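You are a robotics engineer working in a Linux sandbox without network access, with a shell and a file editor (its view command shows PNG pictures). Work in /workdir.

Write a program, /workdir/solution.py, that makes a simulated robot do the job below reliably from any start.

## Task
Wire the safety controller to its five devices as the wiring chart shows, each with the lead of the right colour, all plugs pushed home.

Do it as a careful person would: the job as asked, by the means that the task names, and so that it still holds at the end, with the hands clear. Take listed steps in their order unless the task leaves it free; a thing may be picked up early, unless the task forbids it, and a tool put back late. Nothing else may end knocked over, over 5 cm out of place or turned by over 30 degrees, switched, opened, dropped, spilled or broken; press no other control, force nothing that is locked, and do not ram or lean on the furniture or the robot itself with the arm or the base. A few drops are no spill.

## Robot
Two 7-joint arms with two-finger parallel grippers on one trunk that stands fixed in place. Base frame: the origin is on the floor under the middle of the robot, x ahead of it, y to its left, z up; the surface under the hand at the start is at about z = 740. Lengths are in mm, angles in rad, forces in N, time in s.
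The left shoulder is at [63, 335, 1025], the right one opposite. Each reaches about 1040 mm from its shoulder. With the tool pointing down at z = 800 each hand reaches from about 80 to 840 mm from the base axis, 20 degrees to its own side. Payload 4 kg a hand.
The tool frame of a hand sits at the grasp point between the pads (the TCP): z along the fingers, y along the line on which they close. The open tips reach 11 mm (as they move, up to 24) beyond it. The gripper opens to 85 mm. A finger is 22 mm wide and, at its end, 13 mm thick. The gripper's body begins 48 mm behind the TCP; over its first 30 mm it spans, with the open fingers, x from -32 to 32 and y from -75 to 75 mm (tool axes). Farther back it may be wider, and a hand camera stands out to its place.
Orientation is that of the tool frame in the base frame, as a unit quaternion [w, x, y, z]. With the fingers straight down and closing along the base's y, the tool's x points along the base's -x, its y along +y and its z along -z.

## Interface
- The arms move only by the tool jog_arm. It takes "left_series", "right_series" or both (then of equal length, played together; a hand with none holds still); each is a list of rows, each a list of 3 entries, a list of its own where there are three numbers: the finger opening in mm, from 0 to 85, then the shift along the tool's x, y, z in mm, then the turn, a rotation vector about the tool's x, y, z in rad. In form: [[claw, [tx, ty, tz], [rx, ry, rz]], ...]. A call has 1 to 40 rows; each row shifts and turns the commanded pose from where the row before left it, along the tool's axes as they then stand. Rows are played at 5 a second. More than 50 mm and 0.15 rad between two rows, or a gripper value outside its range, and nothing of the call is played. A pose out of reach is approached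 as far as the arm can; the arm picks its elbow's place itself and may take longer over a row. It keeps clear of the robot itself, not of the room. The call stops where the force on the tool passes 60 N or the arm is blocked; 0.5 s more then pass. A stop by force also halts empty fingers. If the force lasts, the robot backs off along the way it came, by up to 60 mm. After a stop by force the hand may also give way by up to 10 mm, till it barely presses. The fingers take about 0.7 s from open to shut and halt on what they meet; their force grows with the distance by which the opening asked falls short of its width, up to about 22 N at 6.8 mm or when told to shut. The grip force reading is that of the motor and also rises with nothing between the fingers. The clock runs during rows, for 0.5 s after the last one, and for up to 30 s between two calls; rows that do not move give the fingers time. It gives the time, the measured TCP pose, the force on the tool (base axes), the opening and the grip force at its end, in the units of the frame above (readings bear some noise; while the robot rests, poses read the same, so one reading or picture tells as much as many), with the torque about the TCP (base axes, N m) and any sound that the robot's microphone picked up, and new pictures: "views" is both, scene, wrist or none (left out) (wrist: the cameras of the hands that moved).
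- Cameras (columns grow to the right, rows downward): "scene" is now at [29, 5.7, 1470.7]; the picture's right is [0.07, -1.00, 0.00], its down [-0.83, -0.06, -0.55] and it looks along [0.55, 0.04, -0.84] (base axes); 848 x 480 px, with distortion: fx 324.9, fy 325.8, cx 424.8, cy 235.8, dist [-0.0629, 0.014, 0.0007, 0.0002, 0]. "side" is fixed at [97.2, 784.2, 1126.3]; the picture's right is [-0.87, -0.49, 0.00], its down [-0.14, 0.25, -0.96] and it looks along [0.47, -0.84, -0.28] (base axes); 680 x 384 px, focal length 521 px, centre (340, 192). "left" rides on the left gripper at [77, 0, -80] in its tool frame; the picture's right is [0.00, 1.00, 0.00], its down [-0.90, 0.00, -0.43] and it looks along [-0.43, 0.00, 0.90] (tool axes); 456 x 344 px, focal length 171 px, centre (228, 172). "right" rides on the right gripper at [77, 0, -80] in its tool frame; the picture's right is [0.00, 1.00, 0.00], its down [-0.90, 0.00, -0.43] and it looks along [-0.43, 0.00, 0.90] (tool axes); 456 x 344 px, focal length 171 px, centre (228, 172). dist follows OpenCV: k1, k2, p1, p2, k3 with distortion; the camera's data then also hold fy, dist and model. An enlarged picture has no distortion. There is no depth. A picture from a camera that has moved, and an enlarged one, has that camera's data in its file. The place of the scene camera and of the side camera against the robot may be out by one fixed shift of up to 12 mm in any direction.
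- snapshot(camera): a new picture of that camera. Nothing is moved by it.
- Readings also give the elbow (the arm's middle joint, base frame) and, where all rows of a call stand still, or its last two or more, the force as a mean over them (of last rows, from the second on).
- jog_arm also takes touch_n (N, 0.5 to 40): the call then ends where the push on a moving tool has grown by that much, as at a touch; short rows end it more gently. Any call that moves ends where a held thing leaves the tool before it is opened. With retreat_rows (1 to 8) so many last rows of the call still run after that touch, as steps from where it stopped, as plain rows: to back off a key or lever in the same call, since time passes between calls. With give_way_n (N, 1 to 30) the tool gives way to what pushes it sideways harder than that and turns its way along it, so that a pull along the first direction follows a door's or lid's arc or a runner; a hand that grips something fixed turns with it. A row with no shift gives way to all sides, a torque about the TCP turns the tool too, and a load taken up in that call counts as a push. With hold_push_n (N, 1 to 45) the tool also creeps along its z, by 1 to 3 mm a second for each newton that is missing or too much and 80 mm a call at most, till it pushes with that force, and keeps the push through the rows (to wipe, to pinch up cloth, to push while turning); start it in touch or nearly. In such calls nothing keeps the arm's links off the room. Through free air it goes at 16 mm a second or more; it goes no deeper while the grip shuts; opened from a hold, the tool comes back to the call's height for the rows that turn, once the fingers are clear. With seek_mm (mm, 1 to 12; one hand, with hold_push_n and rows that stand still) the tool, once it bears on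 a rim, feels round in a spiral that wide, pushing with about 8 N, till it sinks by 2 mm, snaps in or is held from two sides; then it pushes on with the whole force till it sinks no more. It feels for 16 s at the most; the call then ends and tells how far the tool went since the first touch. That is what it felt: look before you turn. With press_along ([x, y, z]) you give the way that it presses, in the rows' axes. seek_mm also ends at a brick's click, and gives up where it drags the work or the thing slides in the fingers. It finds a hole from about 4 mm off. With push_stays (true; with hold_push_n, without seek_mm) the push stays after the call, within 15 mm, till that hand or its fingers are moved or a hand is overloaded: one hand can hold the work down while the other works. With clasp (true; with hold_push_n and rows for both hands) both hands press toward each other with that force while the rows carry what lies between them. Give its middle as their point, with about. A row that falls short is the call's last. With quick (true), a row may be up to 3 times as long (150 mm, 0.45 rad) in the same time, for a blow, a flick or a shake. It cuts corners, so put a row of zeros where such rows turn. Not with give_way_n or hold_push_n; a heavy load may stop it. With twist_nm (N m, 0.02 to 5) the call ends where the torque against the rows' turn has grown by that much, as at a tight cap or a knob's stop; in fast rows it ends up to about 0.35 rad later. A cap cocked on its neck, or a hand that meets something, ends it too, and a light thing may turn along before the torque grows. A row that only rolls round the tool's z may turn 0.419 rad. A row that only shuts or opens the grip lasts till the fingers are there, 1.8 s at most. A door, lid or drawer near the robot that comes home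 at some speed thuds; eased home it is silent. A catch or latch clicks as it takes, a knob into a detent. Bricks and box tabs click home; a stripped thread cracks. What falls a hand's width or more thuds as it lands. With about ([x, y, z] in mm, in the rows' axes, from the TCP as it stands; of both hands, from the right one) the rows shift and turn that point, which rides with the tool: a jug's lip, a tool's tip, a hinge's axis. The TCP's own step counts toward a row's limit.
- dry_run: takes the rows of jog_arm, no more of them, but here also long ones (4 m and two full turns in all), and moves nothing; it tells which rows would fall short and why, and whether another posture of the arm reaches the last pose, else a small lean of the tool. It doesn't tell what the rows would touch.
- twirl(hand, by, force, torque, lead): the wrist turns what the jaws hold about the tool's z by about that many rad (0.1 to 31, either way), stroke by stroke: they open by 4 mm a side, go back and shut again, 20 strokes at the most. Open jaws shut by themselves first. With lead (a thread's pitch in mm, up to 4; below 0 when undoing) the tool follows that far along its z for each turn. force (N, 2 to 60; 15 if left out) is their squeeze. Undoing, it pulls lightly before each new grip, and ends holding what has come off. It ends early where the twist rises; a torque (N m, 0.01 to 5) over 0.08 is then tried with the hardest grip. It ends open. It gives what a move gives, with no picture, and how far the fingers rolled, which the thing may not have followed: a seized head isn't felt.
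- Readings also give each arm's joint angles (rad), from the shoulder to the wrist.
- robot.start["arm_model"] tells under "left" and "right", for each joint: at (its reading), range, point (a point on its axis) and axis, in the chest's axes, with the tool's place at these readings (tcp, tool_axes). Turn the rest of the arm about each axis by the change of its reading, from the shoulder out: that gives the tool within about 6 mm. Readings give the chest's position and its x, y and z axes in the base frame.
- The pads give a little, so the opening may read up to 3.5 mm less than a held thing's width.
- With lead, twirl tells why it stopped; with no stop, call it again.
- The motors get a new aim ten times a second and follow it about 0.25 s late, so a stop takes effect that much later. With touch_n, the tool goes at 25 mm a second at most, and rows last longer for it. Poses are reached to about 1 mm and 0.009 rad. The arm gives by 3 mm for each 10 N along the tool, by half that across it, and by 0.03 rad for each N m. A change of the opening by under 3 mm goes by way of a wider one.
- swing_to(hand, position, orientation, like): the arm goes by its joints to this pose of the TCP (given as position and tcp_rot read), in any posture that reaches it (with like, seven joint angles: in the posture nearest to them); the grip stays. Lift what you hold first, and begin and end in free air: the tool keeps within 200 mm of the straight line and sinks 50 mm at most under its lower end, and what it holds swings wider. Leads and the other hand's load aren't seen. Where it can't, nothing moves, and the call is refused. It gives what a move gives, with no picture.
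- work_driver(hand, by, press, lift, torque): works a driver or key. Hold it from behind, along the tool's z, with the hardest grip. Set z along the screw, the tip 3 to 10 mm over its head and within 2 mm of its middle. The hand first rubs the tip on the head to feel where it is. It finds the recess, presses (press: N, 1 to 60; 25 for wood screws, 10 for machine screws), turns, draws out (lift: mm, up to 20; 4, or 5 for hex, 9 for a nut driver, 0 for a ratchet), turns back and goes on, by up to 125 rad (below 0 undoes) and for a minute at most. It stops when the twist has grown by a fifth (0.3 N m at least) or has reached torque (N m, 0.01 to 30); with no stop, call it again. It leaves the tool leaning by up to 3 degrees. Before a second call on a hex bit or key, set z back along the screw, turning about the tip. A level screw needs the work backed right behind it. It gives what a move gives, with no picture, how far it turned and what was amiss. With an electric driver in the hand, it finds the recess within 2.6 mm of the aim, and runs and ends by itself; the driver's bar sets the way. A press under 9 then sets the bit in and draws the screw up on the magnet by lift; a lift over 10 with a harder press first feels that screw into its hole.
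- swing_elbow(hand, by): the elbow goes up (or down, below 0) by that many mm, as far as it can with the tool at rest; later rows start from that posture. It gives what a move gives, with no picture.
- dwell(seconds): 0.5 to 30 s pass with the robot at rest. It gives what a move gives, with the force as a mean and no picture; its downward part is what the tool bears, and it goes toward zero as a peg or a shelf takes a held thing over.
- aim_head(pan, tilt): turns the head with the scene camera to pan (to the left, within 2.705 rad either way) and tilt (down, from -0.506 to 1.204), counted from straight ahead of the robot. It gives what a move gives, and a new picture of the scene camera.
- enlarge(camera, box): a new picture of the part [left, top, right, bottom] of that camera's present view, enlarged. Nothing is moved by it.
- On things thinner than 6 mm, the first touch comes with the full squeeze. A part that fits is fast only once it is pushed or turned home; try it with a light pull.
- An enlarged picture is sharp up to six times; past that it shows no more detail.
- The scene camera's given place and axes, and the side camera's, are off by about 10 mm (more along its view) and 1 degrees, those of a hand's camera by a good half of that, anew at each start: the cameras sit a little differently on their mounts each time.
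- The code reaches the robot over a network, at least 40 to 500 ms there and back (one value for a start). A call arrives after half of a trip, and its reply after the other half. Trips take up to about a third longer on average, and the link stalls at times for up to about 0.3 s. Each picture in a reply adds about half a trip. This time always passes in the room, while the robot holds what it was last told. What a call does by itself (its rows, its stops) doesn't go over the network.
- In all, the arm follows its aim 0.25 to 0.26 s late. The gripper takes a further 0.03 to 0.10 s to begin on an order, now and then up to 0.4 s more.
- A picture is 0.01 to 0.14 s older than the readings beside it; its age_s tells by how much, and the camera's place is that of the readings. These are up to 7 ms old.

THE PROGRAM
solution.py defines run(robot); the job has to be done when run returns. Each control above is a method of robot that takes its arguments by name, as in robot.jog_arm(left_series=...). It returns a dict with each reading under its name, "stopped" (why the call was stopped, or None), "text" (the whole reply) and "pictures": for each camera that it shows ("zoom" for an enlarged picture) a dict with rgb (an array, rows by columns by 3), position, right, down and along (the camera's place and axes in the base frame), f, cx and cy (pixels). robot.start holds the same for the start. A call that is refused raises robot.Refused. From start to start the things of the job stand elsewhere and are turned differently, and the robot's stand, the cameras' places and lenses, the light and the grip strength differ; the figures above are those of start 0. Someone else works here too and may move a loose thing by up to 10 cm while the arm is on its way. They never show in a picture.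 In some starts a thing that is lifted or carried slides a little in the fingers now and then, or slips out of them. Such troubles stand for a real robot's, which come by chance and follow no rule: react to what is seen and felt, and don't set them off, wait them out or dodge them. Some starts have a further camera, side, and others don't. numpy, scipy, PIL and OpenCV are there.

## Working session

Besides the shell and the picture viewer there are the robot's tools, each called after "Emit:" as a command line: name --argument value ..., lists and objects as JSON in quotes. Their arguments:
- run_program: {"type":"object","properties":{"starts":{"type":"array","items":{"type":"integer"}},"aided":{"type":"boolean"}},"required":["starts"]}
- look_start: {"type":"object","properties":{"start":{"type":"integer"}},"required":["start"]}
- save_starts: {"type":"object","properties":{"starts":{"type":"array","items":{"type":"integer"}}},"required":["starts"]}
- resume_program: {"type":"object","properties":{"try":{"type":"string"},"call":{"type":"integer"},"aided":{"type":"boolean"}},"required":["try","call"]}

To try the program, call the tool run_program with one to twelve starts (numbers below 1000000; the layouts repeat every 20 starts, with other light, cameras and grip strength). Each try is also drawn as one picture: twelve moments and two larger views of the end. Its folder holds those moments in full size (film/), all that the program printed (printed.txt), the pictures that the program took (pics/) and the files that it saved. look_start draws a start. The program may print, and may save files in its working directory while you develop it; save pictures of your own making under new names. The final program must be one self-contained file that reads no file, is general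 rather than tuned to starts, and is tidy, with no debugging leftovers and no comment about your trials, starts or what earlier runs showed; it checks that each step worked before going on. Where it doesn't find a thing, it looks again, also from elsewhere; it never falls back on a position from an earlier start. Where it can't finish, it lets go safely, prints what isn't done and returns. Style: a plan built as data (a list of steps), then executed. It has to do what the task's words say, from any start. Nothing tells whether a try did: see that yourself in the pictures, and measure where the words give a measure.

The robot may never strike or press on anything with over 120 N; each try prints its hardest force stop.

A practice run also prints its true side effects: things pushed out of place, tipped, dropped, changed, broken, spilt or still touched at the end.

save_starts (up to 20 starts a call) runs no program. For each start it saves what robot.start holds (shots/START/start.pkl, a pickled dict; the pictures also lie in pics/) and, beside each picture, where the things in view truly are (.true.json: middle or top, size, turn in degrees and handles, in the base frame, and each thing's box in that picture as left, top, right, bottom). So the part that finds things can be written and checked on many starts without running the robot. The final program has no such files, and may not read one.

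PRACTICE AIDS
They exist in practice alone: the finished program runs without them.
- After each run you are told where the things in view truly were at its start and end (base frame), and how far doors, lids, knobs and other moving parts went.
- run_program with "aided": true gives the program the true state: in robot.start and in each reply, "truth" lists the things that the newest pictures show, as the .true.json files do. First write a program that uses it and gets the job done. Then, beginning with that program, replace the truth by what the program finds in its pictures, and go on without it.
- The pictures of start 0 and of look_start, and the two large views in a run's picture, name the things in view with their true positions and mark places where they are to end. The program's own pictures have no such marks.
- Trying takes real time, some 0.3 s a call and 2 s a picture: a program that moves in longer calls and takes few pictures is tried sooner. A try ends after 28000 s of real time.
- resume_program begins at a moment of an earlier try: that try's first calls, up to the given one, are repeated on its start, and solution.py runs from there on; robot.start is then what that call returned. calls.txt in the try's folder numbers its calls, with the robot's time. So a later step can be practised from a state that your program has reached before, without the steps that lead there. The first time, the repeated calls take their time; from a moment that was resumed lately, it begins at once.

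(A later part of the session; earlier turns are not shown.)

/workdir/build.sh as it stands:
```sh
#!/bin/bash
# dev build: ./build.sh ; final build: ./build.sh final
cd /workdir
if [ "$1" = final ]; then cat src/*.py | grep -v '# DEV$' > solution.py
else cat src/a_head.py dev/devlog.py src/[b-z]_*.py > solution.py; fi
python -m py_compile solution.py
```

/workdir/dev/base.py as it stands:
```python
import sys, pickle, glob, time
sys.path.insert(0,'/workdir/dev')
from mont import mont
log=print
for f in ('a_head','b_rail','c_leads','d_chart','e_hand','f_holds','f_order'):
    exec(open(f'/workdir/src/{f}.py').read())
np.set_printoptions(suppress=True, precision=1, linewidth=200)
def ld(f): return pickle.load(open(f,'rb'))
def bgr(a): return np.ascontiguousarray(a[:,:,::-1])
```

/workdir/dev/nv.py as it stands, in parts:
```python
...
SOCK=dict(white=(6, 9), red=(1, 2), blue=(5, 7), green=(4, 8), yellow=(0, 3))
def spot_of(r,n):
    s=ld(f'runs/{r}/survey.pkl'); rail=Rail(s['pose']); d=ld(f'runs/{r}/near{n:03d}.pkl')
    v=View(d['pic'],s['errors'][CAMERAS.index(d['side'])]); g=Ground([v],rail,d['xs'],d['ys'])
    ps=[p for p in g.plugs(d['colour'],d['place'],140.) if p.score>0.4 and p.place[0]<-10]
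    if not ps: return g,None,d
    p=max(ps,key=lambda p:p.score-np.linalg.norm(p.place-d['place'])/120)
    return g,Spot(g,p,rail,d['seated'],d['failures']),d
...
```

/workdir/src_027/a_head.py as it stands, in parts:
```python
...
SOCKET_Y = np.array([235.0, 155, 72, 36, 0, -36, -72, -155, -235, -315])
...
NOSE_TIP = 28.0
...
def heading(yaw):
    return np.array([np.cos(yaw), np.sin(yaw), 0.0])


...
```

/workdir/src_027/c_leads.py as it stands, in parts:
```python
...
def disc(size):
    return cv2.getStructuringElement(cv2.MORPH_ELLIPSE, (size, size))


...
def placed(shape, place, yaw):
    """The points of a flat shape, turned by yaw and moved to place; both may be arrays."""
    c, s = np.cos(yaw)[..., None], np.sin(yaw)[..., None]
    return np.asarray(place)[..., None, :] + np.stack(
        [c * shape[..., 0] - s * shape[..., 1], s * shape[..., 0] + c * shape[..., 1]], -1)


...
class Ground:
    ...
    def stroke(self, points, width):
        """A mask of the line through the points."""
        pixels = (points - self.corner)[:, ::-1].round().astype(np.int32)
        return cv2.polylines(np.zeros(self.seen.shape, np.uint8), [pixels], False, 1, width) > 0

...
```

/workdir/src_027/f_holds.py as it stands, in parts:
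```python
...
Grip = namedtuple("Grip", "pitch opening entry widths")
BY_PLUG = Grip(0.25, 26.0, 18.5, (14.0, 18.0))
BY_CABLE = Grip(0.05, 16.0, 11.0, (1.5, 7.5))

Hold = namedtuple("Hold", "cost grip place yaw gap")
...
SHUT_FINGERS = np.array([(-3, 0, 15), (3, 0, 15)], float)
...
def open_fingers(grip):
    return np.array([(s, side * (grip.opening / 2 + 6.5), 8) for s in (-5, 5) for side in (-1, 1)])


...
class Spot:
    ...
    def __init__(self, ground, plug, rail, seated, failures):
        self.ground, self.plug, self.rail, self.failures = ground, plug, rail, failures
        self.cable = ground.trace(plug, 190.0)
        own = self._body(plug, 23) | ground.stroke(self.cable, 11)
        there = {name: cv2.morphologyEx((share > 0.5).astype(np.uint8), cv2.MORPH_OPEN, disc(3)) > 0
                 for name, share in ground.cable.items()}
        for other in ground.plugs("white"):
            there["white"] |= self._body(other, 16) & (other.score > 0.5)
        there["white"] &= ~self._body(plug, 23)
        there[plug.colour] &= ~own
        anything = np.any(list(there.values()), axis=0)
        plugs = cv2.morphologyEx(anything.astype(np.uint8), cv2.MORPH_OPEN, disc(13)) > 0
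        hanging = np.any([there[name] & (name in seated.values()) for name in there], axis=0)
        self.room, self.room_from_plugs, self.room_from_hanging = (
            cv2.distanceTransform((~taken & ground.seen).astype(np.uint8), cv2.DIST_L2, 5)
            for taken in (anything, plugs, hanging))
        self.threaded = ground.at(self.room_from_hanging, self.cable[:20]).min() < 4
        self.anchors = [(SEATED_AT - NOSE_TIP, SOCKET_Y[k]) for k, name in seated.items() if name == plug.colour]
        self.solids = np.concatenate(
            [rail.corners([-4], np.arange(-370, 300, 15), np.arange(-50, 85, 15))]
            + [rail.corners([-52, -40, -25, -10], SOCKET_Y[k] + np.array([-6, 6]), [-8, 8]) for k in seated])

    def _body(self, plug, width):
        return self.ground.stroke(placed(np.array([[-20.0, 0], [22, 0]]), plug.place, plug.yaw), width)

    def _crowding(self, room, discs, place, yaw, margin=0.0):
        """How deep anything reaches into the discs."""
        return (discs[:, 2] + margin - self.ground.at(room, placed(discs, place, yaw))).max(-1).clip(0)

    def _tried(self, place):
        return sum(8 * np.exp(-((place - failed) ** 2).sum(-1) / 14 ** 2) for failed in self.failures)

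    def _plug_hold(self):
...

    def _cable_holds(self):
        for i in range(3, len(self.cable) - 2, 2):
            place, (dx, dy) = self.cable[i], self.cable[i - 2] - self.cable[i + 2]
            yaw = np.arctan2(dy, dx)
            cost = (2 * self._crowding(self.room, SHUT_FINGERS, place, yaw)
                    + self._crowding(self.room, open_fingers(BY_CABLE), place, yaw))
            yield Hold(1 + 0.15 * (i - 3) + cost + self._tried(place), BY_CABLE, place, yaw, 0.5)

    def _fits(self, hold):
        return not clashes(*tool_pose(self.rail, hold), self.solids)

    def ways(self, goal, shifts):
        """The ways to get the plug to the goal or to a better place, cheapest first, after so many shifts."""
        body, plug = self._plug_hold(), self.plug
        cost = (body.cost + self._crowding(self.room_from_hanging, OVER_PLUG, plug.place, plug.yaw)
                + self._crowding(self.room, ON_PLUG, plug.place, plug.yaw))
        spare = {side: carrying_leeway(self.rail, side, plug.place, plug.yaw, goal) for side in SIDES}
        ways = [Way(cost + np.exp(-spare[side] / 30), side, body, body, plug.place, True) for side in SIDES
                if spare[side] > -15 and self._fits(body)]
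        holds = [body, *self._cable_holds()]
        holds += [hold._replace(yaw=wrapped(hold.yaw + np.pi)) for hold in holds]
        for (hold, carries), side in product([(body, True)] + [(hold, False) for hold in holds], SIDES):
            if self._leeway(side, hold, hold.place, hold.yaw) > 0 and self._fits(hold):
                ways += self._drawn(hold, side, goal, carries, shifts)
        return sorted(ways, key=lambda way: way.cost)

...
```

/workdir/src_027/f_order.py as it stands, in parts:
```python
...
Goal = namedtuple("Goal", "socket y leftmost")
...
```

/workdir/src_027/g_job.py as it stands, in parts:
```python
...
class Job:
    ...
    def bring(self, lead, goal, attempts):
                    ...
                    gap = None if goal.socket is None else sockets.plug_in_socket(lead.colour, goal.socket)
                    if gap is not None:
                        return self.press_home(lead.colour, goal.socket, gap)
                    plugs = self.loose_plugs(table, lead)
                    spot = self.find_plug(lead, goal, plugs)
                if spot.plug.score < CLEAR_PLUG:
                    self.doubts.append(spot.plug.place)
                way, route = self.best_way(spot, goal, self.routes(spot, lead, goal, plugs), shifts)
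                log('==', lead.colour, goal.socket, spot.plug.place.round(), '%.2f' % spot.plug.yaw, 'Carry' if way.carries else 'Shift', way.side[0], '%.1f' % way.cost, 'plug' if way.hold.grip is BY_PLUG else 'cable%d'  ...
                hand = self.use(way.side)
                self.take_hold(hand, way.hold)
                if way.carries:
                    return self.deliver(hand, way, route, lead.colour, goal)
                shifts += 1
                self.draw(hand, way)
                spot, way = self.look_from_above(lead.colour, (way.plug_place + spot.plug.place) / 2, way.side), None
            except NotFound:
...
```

```bash
cd /workdir && grep -nE 'kept|^==' runs/027_start106/log.txt | sed -e 's/  kept //' | cut -c1-60 | awk '{printf "%s; ", $0}' | sed -e 's/[0-9]*://g' | cut -c1-4000; cat dev/ov.py; python dev/ov.py 027_start106:0,1,9,10,12,-3
```

```text
over001; over002; near003; == white None [-170. -165.] 0.08 Carry r 0.1 plug 1.5 h16; over004; near005; == white None [-142. -155.] 0.97 Carry r 1.2 plug 1.5 h90; over006; over007; near008; == blue 7 [-118.   62.] -0.26 Carry r 0.0 plug 1.5 h120 ; over009; near010; == blue 5 [-88. 140.] 0.68 Carry r 0.2 plug 6.5 h160 ; over011; near012; == red 2 [-78. 180.] 1.23 Shift l 3.9 cable42 0.5  (arra; near013; == red 2 [-107.  160.] 1.24 Shift l 6.4 cable43 0.5  (ar; near014; == red 2 [-107.   89.] 1.28 Carry l 0.1 plug 1.5 h120 ; over015; near016; == red 1 [-141.  157.] 1.04 Carry l 0.0 plug 1.5 h160 ; over017; near018; == yellow 0 [-50.  10.] 0.04 Shift l 11.3 cable43 0.5  (; near019; == yellow 0 [-69.  -2.] -0.00 Carry l 0.1 plug 1.5 h90 v; over020; near021; == yellow 3 [-58. -83.] -0.56 Shift l 11.2 cable52 0.5  ; near022; == yellow 3 [ -54. -114.] -1.12 Shift r 10.0 cable92 0.5; near023; == yellow 3 [-72.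 -58.] -1.09 Shift l 9.9 cable42 0.5  (; near024; == yellow 3 [-175.  -66.] -2.08 Shift r 16.6 cable42 0.5; near025; == yellow 3 [-88. -90.] -1.19 Shift r 30.1 cable82 0.5  ; over026; near027; == yellow 3 [-70. -60.] -0.33 Carry r 0.0 plug 1.5 h90 ; over028; near029; == white 6 [-108. -398.] -0.57 Carry r 0.0 plug 6.5 h120; over030; near031; == white 6 [-106. -397.] -0.56 Shift r 4.3 cable52 0.5  ; near032; == white 6 [-117. -367.] -0.44 Carry r 0.1 plug 1.5 h120; over033; near034; == white 9 [-148. -431.] -1.33 Carry r 0.0 plug 6.5 h160; over035; near036; == white 9 [-154. -429.] -1.36 Carry r 6.3 plug 6.5 h160; over037; near038; == white 9 [-157. -415.] -1.54 Carry r 18.4 plug 6.5 h16; over039; near040; == white 9 [-159. -427.] -1.57 Carry r 15.1 plug 6.5 h16; over041; near042; == white 9 [-157. -411.] -1.67 Carry r 27.5 plug 6.5 h16; over043; near044; == white 9 [-158. -417.] -1.63 Carry r 24.9 plug 6.5 h16; over045; near046; == white 9 [-158. -416.] -1.62 Shift r 33.0 cable69 0.5 ; near047; == white 9 [-192. -396.] -1.72 Carry r 14.6 plug 6.5 h16; over048; near049; near050; == white 9 [-185. -398.] -1.82 Carry r 6.8 plug 6.5 h160; over051; near052; == green 4 [-166. -371.] -1.10 Shift r 4.4 cable43 0.5  ; near053; == green 4 [-225. -340.] -1.36 Carry r 0.0 plug 1.5 h120; over054; near055; == green 8 [-132. -322.] -1.38 Shift r 14.1 cable132 0.5; near056; == green 8 [-119. -322.] -1.48 Shift r 20.7 cable122 0.5; near057; == green 8 [-107. -349.] -1.50 Shift r 29.6 cable142 0.5; near058; == green 8 [-102. -366.] -1.53 Carry r 32.1 plug 6.5 h90; over059; near060; == green 8 [-104. -359.] -1.35 Shift r 35.3 cable52 0.5 ; over061; near062; == green 8 [-107. -357.] -1.32 Shift r 25.6 cable92 0.5 ; near063; == green 8 [-190. -297.] -1.43 Carry r 31.0 plug 6.5 h90; over064;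 near065; == green 8 [-189. -301.] -1.38 Carry r 37.2 plug 6.5 h90; gap066; gap067; gap068; gap069; over070; over071; near072; == white 9 [ -68. -305.] -1.72 Shift r 15.4 cable142 0.5; near073; == white 9 [ -72. -286.] -1.44 Shift r 16.8 cable146 0.5; near074; == white 9 [ -80. -269.] -1.20 Shift l 24.4 cable164 0.5; near075; == white 9 [-131. -236.] -1.54 Carry r 0.0 plug 1.5 h90 ; gap076; gap077; gap078; gap079; over080; 
exec(open('/workdir/dev/base.py').read())
def ortho(r,f,step=1.8):
    s=ld(f'runs/{r}/survey.pkl'); rail=Rail(s['pose']); d=ld(f)
    xs=np.arange(45,-360,-step); ys=np.arange(430,-530,-step)
    Y,X=np.meshgrid(ys,xs); G=rail.point(X,Y,-42.)
    vs=[View(p,s['errors'][0]) for p in d['pics']]
    im=bgr(np.where((Y>-30)[...,None],vs[0].sample(G),vs[-1].sample(G)))
    cv2.putText(im,r[4:]+' '+f[-6:-4],(3,im.shape[0]-5),0,0.5,(0,255,255),1)
    return im
if __name__=='__main__':
    ims=[]
    for r in sys.argv[1:]:
        r,*sel=r.split(':')
        fs=sorted(glob.glob(f'runs/{r}/over*.pkl'))
        if sel: fs=[fs[int(i)] for i in sel[0].split(',')]
        ims+=[ortho(r,f) for f in fs]
    mont(ims,"v/b.png",3)
```

View /workdir/v/b.png

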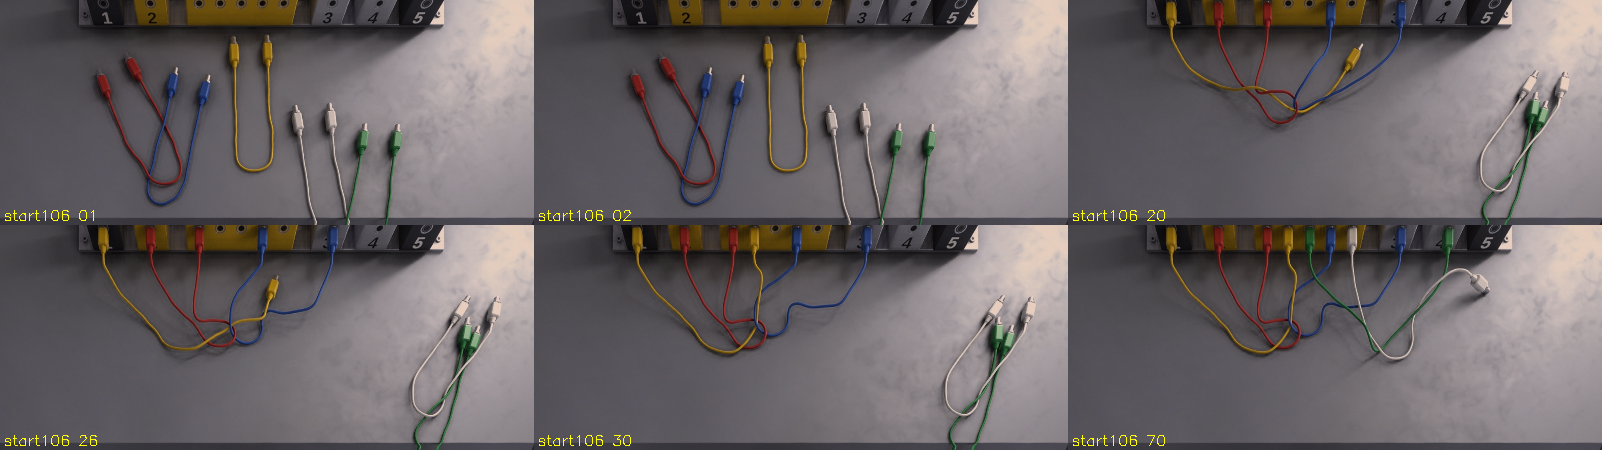

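```bash
cd /workdir && python - <<'EOF'
import re
p='src/f_holds.py'; s=open(p).read()
old=s[s.index('        own = self._body(plug, 23) | ground.stroke(self.cable, 11)'):s.index('        hanging = np.any(')]
new='''        own = self._body(plug, 23) | ground.stroke(self.cable, 11)
        there = {name: cv2.morphologyEx((share > 0.5).astype(np.uint8), cv2.MORPH_OPEN, disc(3)) > 0
                 for name, share in ground.cable.items()}
        noses = np.zeros_like(own)
        for other in (other for colour in COLOURS for other in ground.plugs(colour, plug.place, 150.0)):
            if other.score > 0.5 and np.linalg.norm(other.place - plug.place) > 10:
                there["white"] |= self._body(other, 16) & (other.colour == "white")
                noses |= self._body(other, 9, (12, 24))
        there["white"] &= ~self._body(plug, 23)
        there[plug.colour] &= ~own
        anything = np.any([noses, *there.values()], axis=0)
        plugs = (cv2.morphologyEx(anything.astype(np.uint8), cv2.MORPH_OPEN, disc(13)) > 0) | noses
'''
s=s.replace(old,new)
s=s.replace('''    def _body(self, plug, width):
        return self.ground.stroke(placed(np.array([[-20.0, 0], [22, 0]]), plug.place, plug.yaw), width)
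''','''    def _body(self, plug, width, ends=(-20, 22)):
        return self.ground.stroke(placed(np.outer(ends, [1.0, 0.0]), plug.place, plug.yaw), width)
''')
open(p,'w').write(s)
EOF
cat > dev/t33.py <<'EOF'
exec(open('/workdir/dev/nv.py').read().split("if __name__")[0])
r=sys.argv[1]
for n in map(int,sys.argv[2:]):
    t=time.process_time(); g,spot,d=spot_of(r,n); t=time.process_time()-t
    k=[k for k in SOCK[d['colour']] if k not in d['seated']][0]
    ws=spot.ways(Goal(k,SOCKET_Y[k],True),0)
    print(n,'%.1f'%t,'body %.1f'%spot._plug_hold().cost,' | '.join('%s%s %.1f h%.1f %s %s'%('C' if w.carries else 'S',w.side[0],w.cost,w.hold.cost,'plug' if w.hold.grip is BY_PLUG else 'c%d'%np.linalg.norm(w.hold.place-spot.plug.place),w.end.place-w.hold.place) for w in ws[:4]))
EOF
python dev/t33.py 027_start106 29 31 32 34 36 38 40 42 46 47 50 55 58 60 63 65; python dev/nv.py 027_start106:29,34,36,38,46,47,50,55,58,60,63,65
```

```text
29 1.0 body 0.0 Cr 0.0 h0.0 plug [0. 0.] | Cr 1.3 h0.0 plug [ 0. 10.] | Sr 2.7 h0.0 plug [-20.  30.] | Sr 4.1 h1.3 c52 [-20.  30.]
31 0.8 body 25.0 Sr 4.3 h1.3 c52 [-10.  40.] | Sr 4.8 h1.6 c62 [-20.  10.] | Sr 5.1 h1.9 c72 [-30.  20.] | Sr 6.1 h2.2 c82 [-60.  50.]
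32 0.7 body 0.0 Cr 0.1 h0.0 plug [0. 0.] | Cr 1.3 h0.0 plug [ 0. 10.] | Sr 2.7 h0.0 plug [-20.  30.] | Sr 3.7 h1.0 c42 [-20.  30.]
34 0.5 body 24.0 Cr 24.0 h24.0 plug [0. 0.] | Cr 26.2 h24.0 plug [-50.  20.] | Sr 27.2 h24.0 plug [-50.  20.] | Sr 31.1 h24.9 c81 [-40.  20.]
36 0.6 body 30.3 Cr 30.3 h30.3 plug [0. 0.] | Sr 31.4 h25.1 c80 [-30.  20.] | Sr 31.8 h23.2 c110 [-30.  20.] | Cr 32.5 h30.3 plug [-50.  20.]
38 0.5 body 17.4 Cr 18.4 h17.4 plug [0. 0.] | Cr 19.3 h17.4 plug [-30.   0.] | Sr 20.4 h17.4 plug [-40.   0.] | Sr 31.2 h26.8 c59 [-40.  20.]
40 0.8 body 36.1 Sr 34.3 h28.9 c69 [-30.  30.] | Cr 36.1 h36.1 plug [0. 0.] | Sr 36.5 h32.7 c42 [-70.  40.] | Sr 36.8 h31.0 c78 [-30.  20.]
42 0.7 body 33.5 Sr 30.6 h23.6 c60 [-80.  20.] | Cr 34.4 h33.5 plug [0. 0.] | Sr 35.8 h30.8 c52 [-70.  20.] | Cr 36.4 h33.5 plug [-30.  20.]
46 0.7 body 59.3 Sr 33.7 h26.9 c60 [-50.  40.] | Sr 33.7 h26.2 c69 [-50.  10.] | Sr 39.3 h34.5 c42 [-90.  40.] | Sr 39.5 h31.5 c79 [-40.   0.]
47 0.8 body 17.5 Cr 17.5 h17.5 plug [0. 0.] | Cr 20.0 h17.5 plug [-10.   0.] | Sr 21.1 h17.5 plug [-10. -10.] | Sr 22.2 h8.8 c130 [-20.   0.]
50 0.7 body 30.2 Sr 25.7 h7.3 c131 [-30.   0.] | Sr 26.2 h8.5 c122 [-30. -10.] | Sr 28.1 h9.1 c141 [-30.   0.] | Cr 30.8 h30.2 plug [0. 0.]
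55 0.5 body 28.3 Sr 14.1 h3.7 c132 [30.  0.] | Sr 20.1 h10.4 c122 [30. 20.] | Sr 24.6 h17.4 c82 [30. 20.] | Sr 27.7 h24.0 c42 [-80.  20.]
58 0.4 body 28.1 Sr 20.5 h7.9 c142 [20.  0.] | Sr 27.6 h15.5 c132 [20.  0.] | Sr 28.0 h23.6 c52 [-70.  70.] | Sr 28.2 h24.3 c42 [-90.  40.]
60 0.6 body 34.5 Sr 28.8 h24.6 c52 [-70.  70.] | Sr 29.4 h18.3 c102 [30. 10.] | Sr 30.0 h24.1 c62 [-70.  70.] | Sr 30.3 h26.5 c42 [-80.  50.]
63 0.5 body 29.1 Sr 22.2 h13.7 c102 [30. 10.] | Sr 28.2 h23.9 c52 [-70.  60.] | Sr 28.3 h24.4 c42 [-70.  60.] | Sr 30.6 h24.4 c62 [-70.  50.]
65 0.8 body 35.3 Sr 26.0 h16.6 c112 [30. 10.] | Sr 28.8 h24.5 c52 [-60.  80.] | Sr 28.9 h24.9 c42 [-60.  80.] | Sr 30.2 h24.7 c62 [-50.  80.]
[0.2 0.2 0.2 0.2 0.2 0.2 0.2 0.2 0.2 0.2 0.2 0.2]
```

View /workdir/v/a.png

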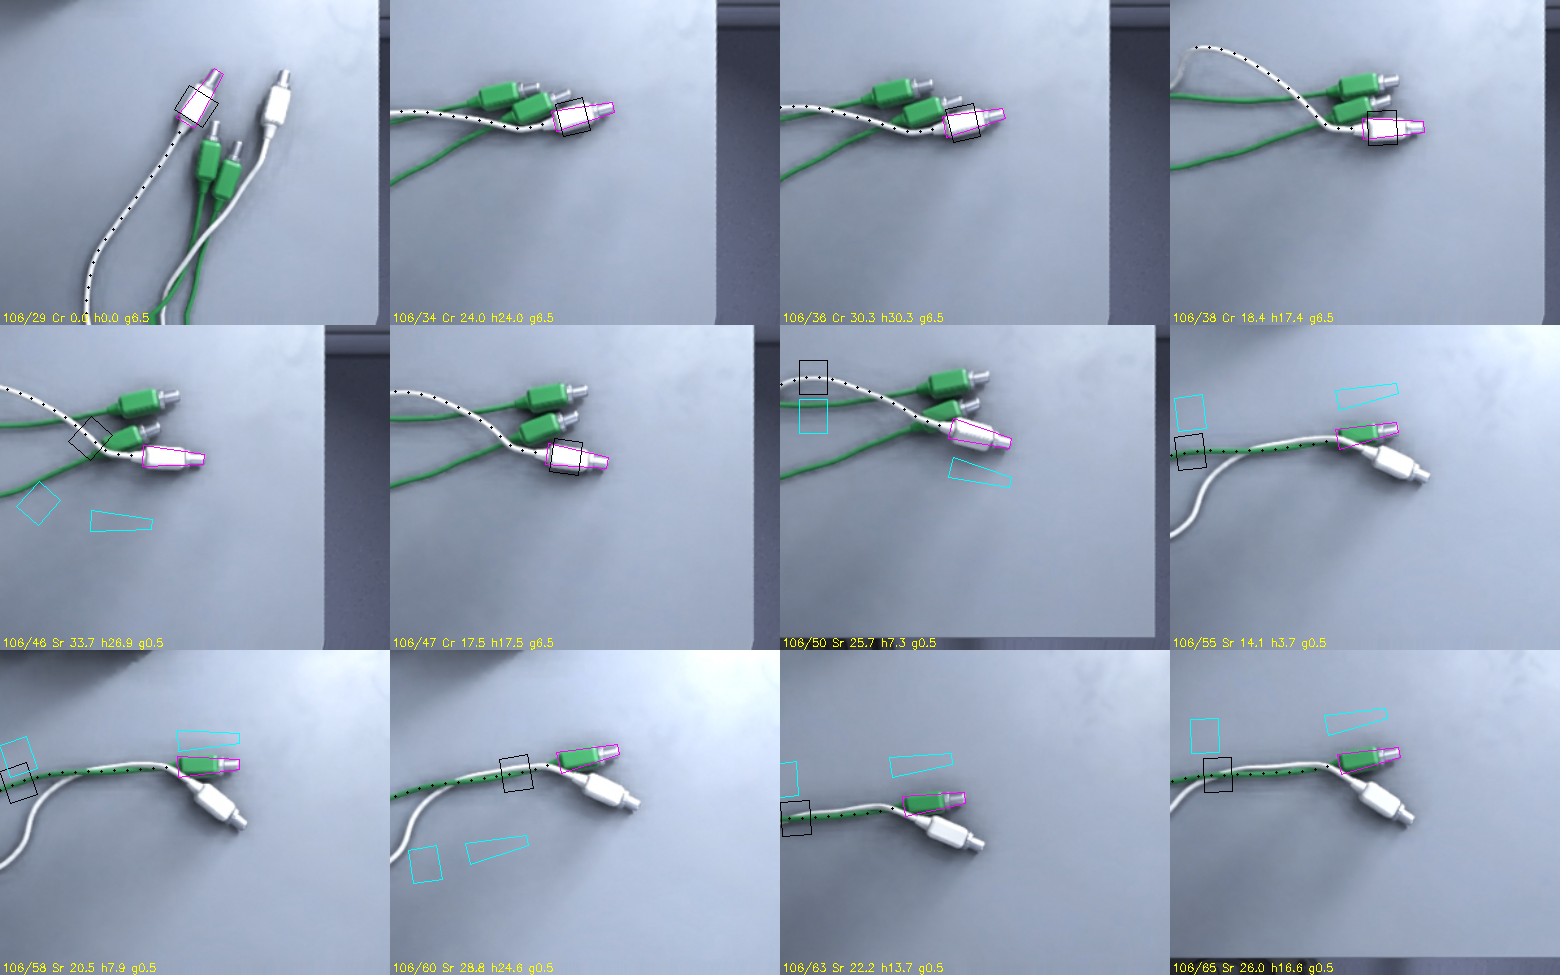

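```bash
cd /workdir && python - <<'EOF'
p='src/f_holds.py'; s=open(p).read()
s=s.replace('''BY_CABLE = Grip(0.05, 16.0, 11.0, (1.5, 7.5))
''','''BY_NOSE = Grip(0.05, 20.0, 18.5, (4.0, 18.0))
BY_CABLE = Grip(0.05, 16.0, 11.0, (1.5, 7.5))
''')
old=s[s.index('    def _cable_holds(self):'):s.index('    def _fits(self, hold):')]
new='''    def _thin_holds(self):
        """Holds that only serve to shift the plug: by its nose, and all along its cable."""
        holds = [Hold(4.0, BY_NOSE, self.plug.place + (NOSE_TIP - 2) * heading(self.plug.yaw)[:2], self.plug.yaw, 1.5)]
        for i in range(3, len(self.cable) - 2, 2):
            dx, dy = self.cable[i - 2] - self.cable[i + 2]
            holds.append(Hold(1 + 0.15 * (i - 3), BY_CABLE, self.cable[i], np.arctan2(dy, dx), 0.5))
        return [hold._replace(cost=hold.cost + self._tried(hold.place)
                              + 2 * self._crowding(self.room, SHUT_FINGERS, hold.place, hold.yaw)
                              + self._crowding(self.room, open_fingers(hold.grip), hold.place, hold.yaw))
                for hold in holds]

'''
s=s.replace(old,new).replace('*self._cable_holds()','*self._thin_holds()')
open(p,'w').write(s)
p='src/g_job.py'; s=open(p).read()
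s=s.replace("'plug' if way.hold.grip is BY_PLUG else 'cable%d'","'plug' if way.hold.grip is BY_PLUG else 'nose' if way.hold.grip is BY_NOSE else 'cable%d'")
open(p,'w').write(s)
EOF
sed -i "s/'plug' if w.hold.grip is BY_PLUG else/'plug' if w.hold.grip is BY_PLUG else 'nose' if w.hold.grip is BY_NOSE else/" dev/t33.py
python dev/t33.py 027_start106 12 13 18 21 22 23 24 25 29 31 32 34 36 38 40 42 46 47 50 55 58 60 63 65 72 73 74; python dev/nv.py 027_start106:21,22,23,24,25,34,38,47,55,60,72,74
```

```text
12 0.7 body 0.0 Sl 3.9 h1.0 c42 [-30. -20.] | Sl 4.4 h1.3 c52 [-30. -20.] | Sl 5.0 h1.6 c62 [-20. -30.] | Sl 5.4 h1.9 c72 [-20. -50.]
13 0.5 body 14.1 Sl 4.0 h1.0 c43 [  0. -40.] | Sr 4.2 h1.0 c43 [  0. -40.] | Sl 4.3 h1.3 c52 [-10. -40.] | Sr 4.5 h1.3 c52 [-10. -40.]
18 1.4 body 0.0 Sl 11.3 h1.0 c43 [-20. -10.] | Sr 11.3 h1.0 c43 [-20. -10.] | Sl 31.1 h18.1 c102 [-10.   0.] | Sr 31.1 h18.1 c102 [-10.   0.]
21 1.2 body 0.0 Sl 11.2 h3.8 c52 [-10.  30.] | Sr 11.2 h3.8 c52 [-10.  30.] | Sl 23.5 h14.5 c62 [-10.  30.] | Sr 23.5 h14.5 c62 [-10.  30.]
22 1.0 body 0.0 Sr 7.9 h2.5 c92 [-40.  50.] | Sl 8.9 h2.8 c102 [-40.  40.] | Sr 8.9 h2.8 c102 [-40.  40.] | Sl 9.4 h3.1 c112 [-30.  40.]
23 1.0 body 0.0 Sl 4.3 h1.4 c42 [-40.   0.] | Sr 4.3 h1.4 c42 [-40.   0.] | Sl 6.5 h3.4 c52 [-30.  20.] | Sr 6.5 h3.4 c52 [-30.  20.]
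24 0.7 body 15.2 Sr 6.1 h1.1 c42 [ 0. 10.] | Sr 6.2 h1.3 c52 [-10.   0.] | Sl 6.9 h1.1 c42 [20. 40.] | Sr 7.5 h1.6 c62 [-10. -20.]
25 0.3 body 0.0 Sr 9.3 h2.2 c82 [ 0. 20.] | Sl 9.4 h2.2 c82 [ 0. 20.] | Sr 10.7 h2.5 c92 [ 0. 10.] | Sl 10.9 h2.5 c92 [ 0. 10.]
29 0.7 body 0.0 Cr 0.0 h0.0 plug [0. 0.] | Cr 1.3 h0.0 plug [ 0. 10.] | Sr 2.7 h0.0 plug [-20.  30.] | Sr 4.1 h1.3 c52 [-20.  30.]
31 0.7 body 25.0 Sr 4.3 h1.3 c52 [-10.  40.] | Sr 4.8 h1.6 c62 [-20.  10.] | Sr 5.1 h1.9 c72 [-30.  20.] | Sr 6.1 h2.2 c82 [-60.  50.]
32 0.7 body 0.0 Cr 0.1 h0.0 plug [0. 0.] | Cr 1.3 h0.0 plug [ 0. 10.] | Sr 2.7 h0.0 plug [-20.  30.] | Sr 3.7 h1.0 c42 [-20.  30.]
34 0.5 body 24.0 Sr 7.8 h4.0 nose [-60.  70.] | Cr 24.0 h24.0 plug [0. 0.] | Cr 26.2 h24.0 plug [-50.  20.] | Sr 27.2 h24.0 plug [-50.  20.]
36 0.6 body 30.3 Sr 7.9 h4.2 nose [-50.  70.] | Cr 30.3 h30.3 plug [0. 0.] | Sr 31.4 h25.1 c80 [-30.  20.] | Sr 31.8 h23.2 c110 [-30.  20.]
38 0.6 body 17.4 Sr 11.9 h8.4 nose [-40.  60.] | Cr 18.4 h17.4 plug [0. 0.] | Cr 19.3 h17.4 plug [-30.   0.] | Sr 20.4 h17.4 plug [-40.   0.]
40 0.9 body 36.1 Sr 8.0 h4.3 nose [-40.  70.] | Sr 34.3 h28.9 c69 [-30.  30.] | Cr 36.1 h36.1 plug [0. 0.] | Sr 36.5 h32.7 c42 [-70.  40.]
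42 0.8 body 33.5 Sr 17.1 h13.1 nose [-10.  40.] | Sr 30.6 h23.6 c60 [-80.  20.] | Cr 34.4 h33.5 plug [0. 0.] | Sr 35.8 h30.8 c52 [-70.  20.]
46 0.7 body 59.3 Sr 12.4 h8.1 nose [-30.  60.] | Sr 33.7 h26.9 c60 [-50.  40.] | Sr 33.7 h26.2 c69 [-50.  10.] | Sr 39.3 h34.5 c42 [-90.  40.]
47 0.6 body 17.5 Sr 8.0 h4.0 nose [-10.  40.] | Cr 17.5 h17.5 plug [0. 0.] | Cr 20.0 h17.5 plug [-10.   0.] | Sr 21.1 h17.5 plug [-10. -10.]
50 0.6 body 30.2 Sr 8.4 h4.1 nose [-20.  50.] | Sr 25.7 h7.3 c131 [-30.   0.] | Sr 26.2 h8.5 c122 [-30. -10.] | Sr 28.1 h9.1 c141 [-30.   0.]
55 0.4 body 28.3 Sr 14.1 h3.7 c132 [30.  0.] | Sr 15.1 h11.2 nose [30. 20.] | Sr 20.1 h10.4 c122 [30. 20.] | Sr 24.6 h17.4 c82 [30. 20.]
58 0.4 body 28.1 Sr 20.5 h7.9 c142 [20.  0.] | Sr 27.6 h15.5 c132 [20.  0.] | Sr 28.0 h23.6 c52 [-70.  70.] | Sr 28.2 h24.3 c42 [-90.  40.]
60 0.5 body 34.5 Sr 11.7 h5.6 nose [ 10. 100.] | Sr 28.8 h24.6 c52 [-70.  70.] | Sr 29.4 h18.3 c102 [30. 10.] | Sr 30.0 h24.1 c62 [-70.  70.]
63 0.4 body 29.1 Sr 12.0 h8.9 nose [40.  0.] | Sr 22.2 h13.7 c102 [30. 10.] | Sr 28.2 h23.9 c52 [-70.  60.] | Sr 28.3 h24.4 c42 [-70.  60.]
65 0.6 body 35.3 Sr 7.1 h4.0 nose [40. 10.] | Sr 26.0 h16.6 c112 [30. 10.] | Sr 28.8 h24.5 c52 [-60.  80.] | Sr 28.9 h24.9 c42 [-60.  80.]
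72 1.0 body 0.0 Sr 15.4 h5.2 c142 [-20.  20.] | Sr 16.2 h5.2 c142 [-20.  20.] | Sr 18.0 h5.5 c146 [-10.  20.] | Sr 20.7 h5.8 c154 [-30.   0.]
73 0.9 body 0.0 Sr 10.3 h5.4 c146 [-20.  20.] | Sr 10.8 h5.2 c150 [-20.  20.] | Sr 11.1 h5.4 c146 [-20.  20.] | Sr 12.9 h5.5 c157 [-10.  10.]
74 0.7 body 0.0 Sl 11.4 h5.2 c164 [-20.  10.] | Sr 11.4 h5.2 c164 [-20.  10.] | Sl 12.1 h5.5 c173 [-10.  10.] | Sr 12.1 h5.5 c173 [-10.  10.]
[0.4 0.3 0.3 0.5 0.3 0.2 0.2 0.2 0.2 0.2 0.1 0.3]
```

View /workdir/v/a.png

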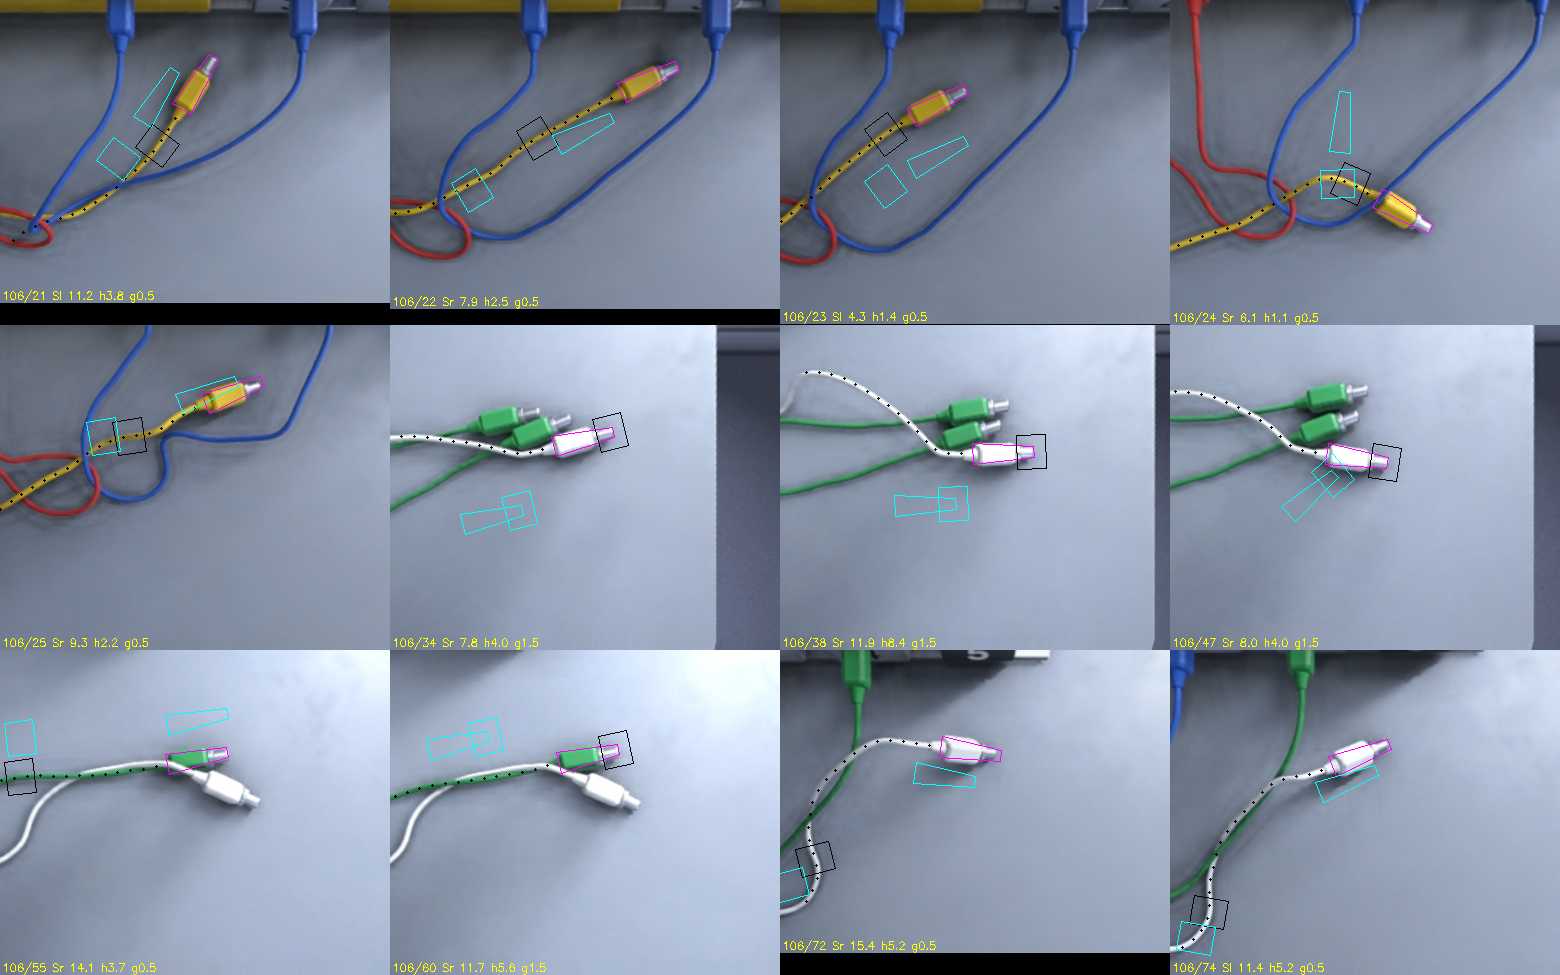

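```bash
cd /workdir && ./build.sh && rm -rf src_028 && cp -r src src_028
```

```text
(no output)
```

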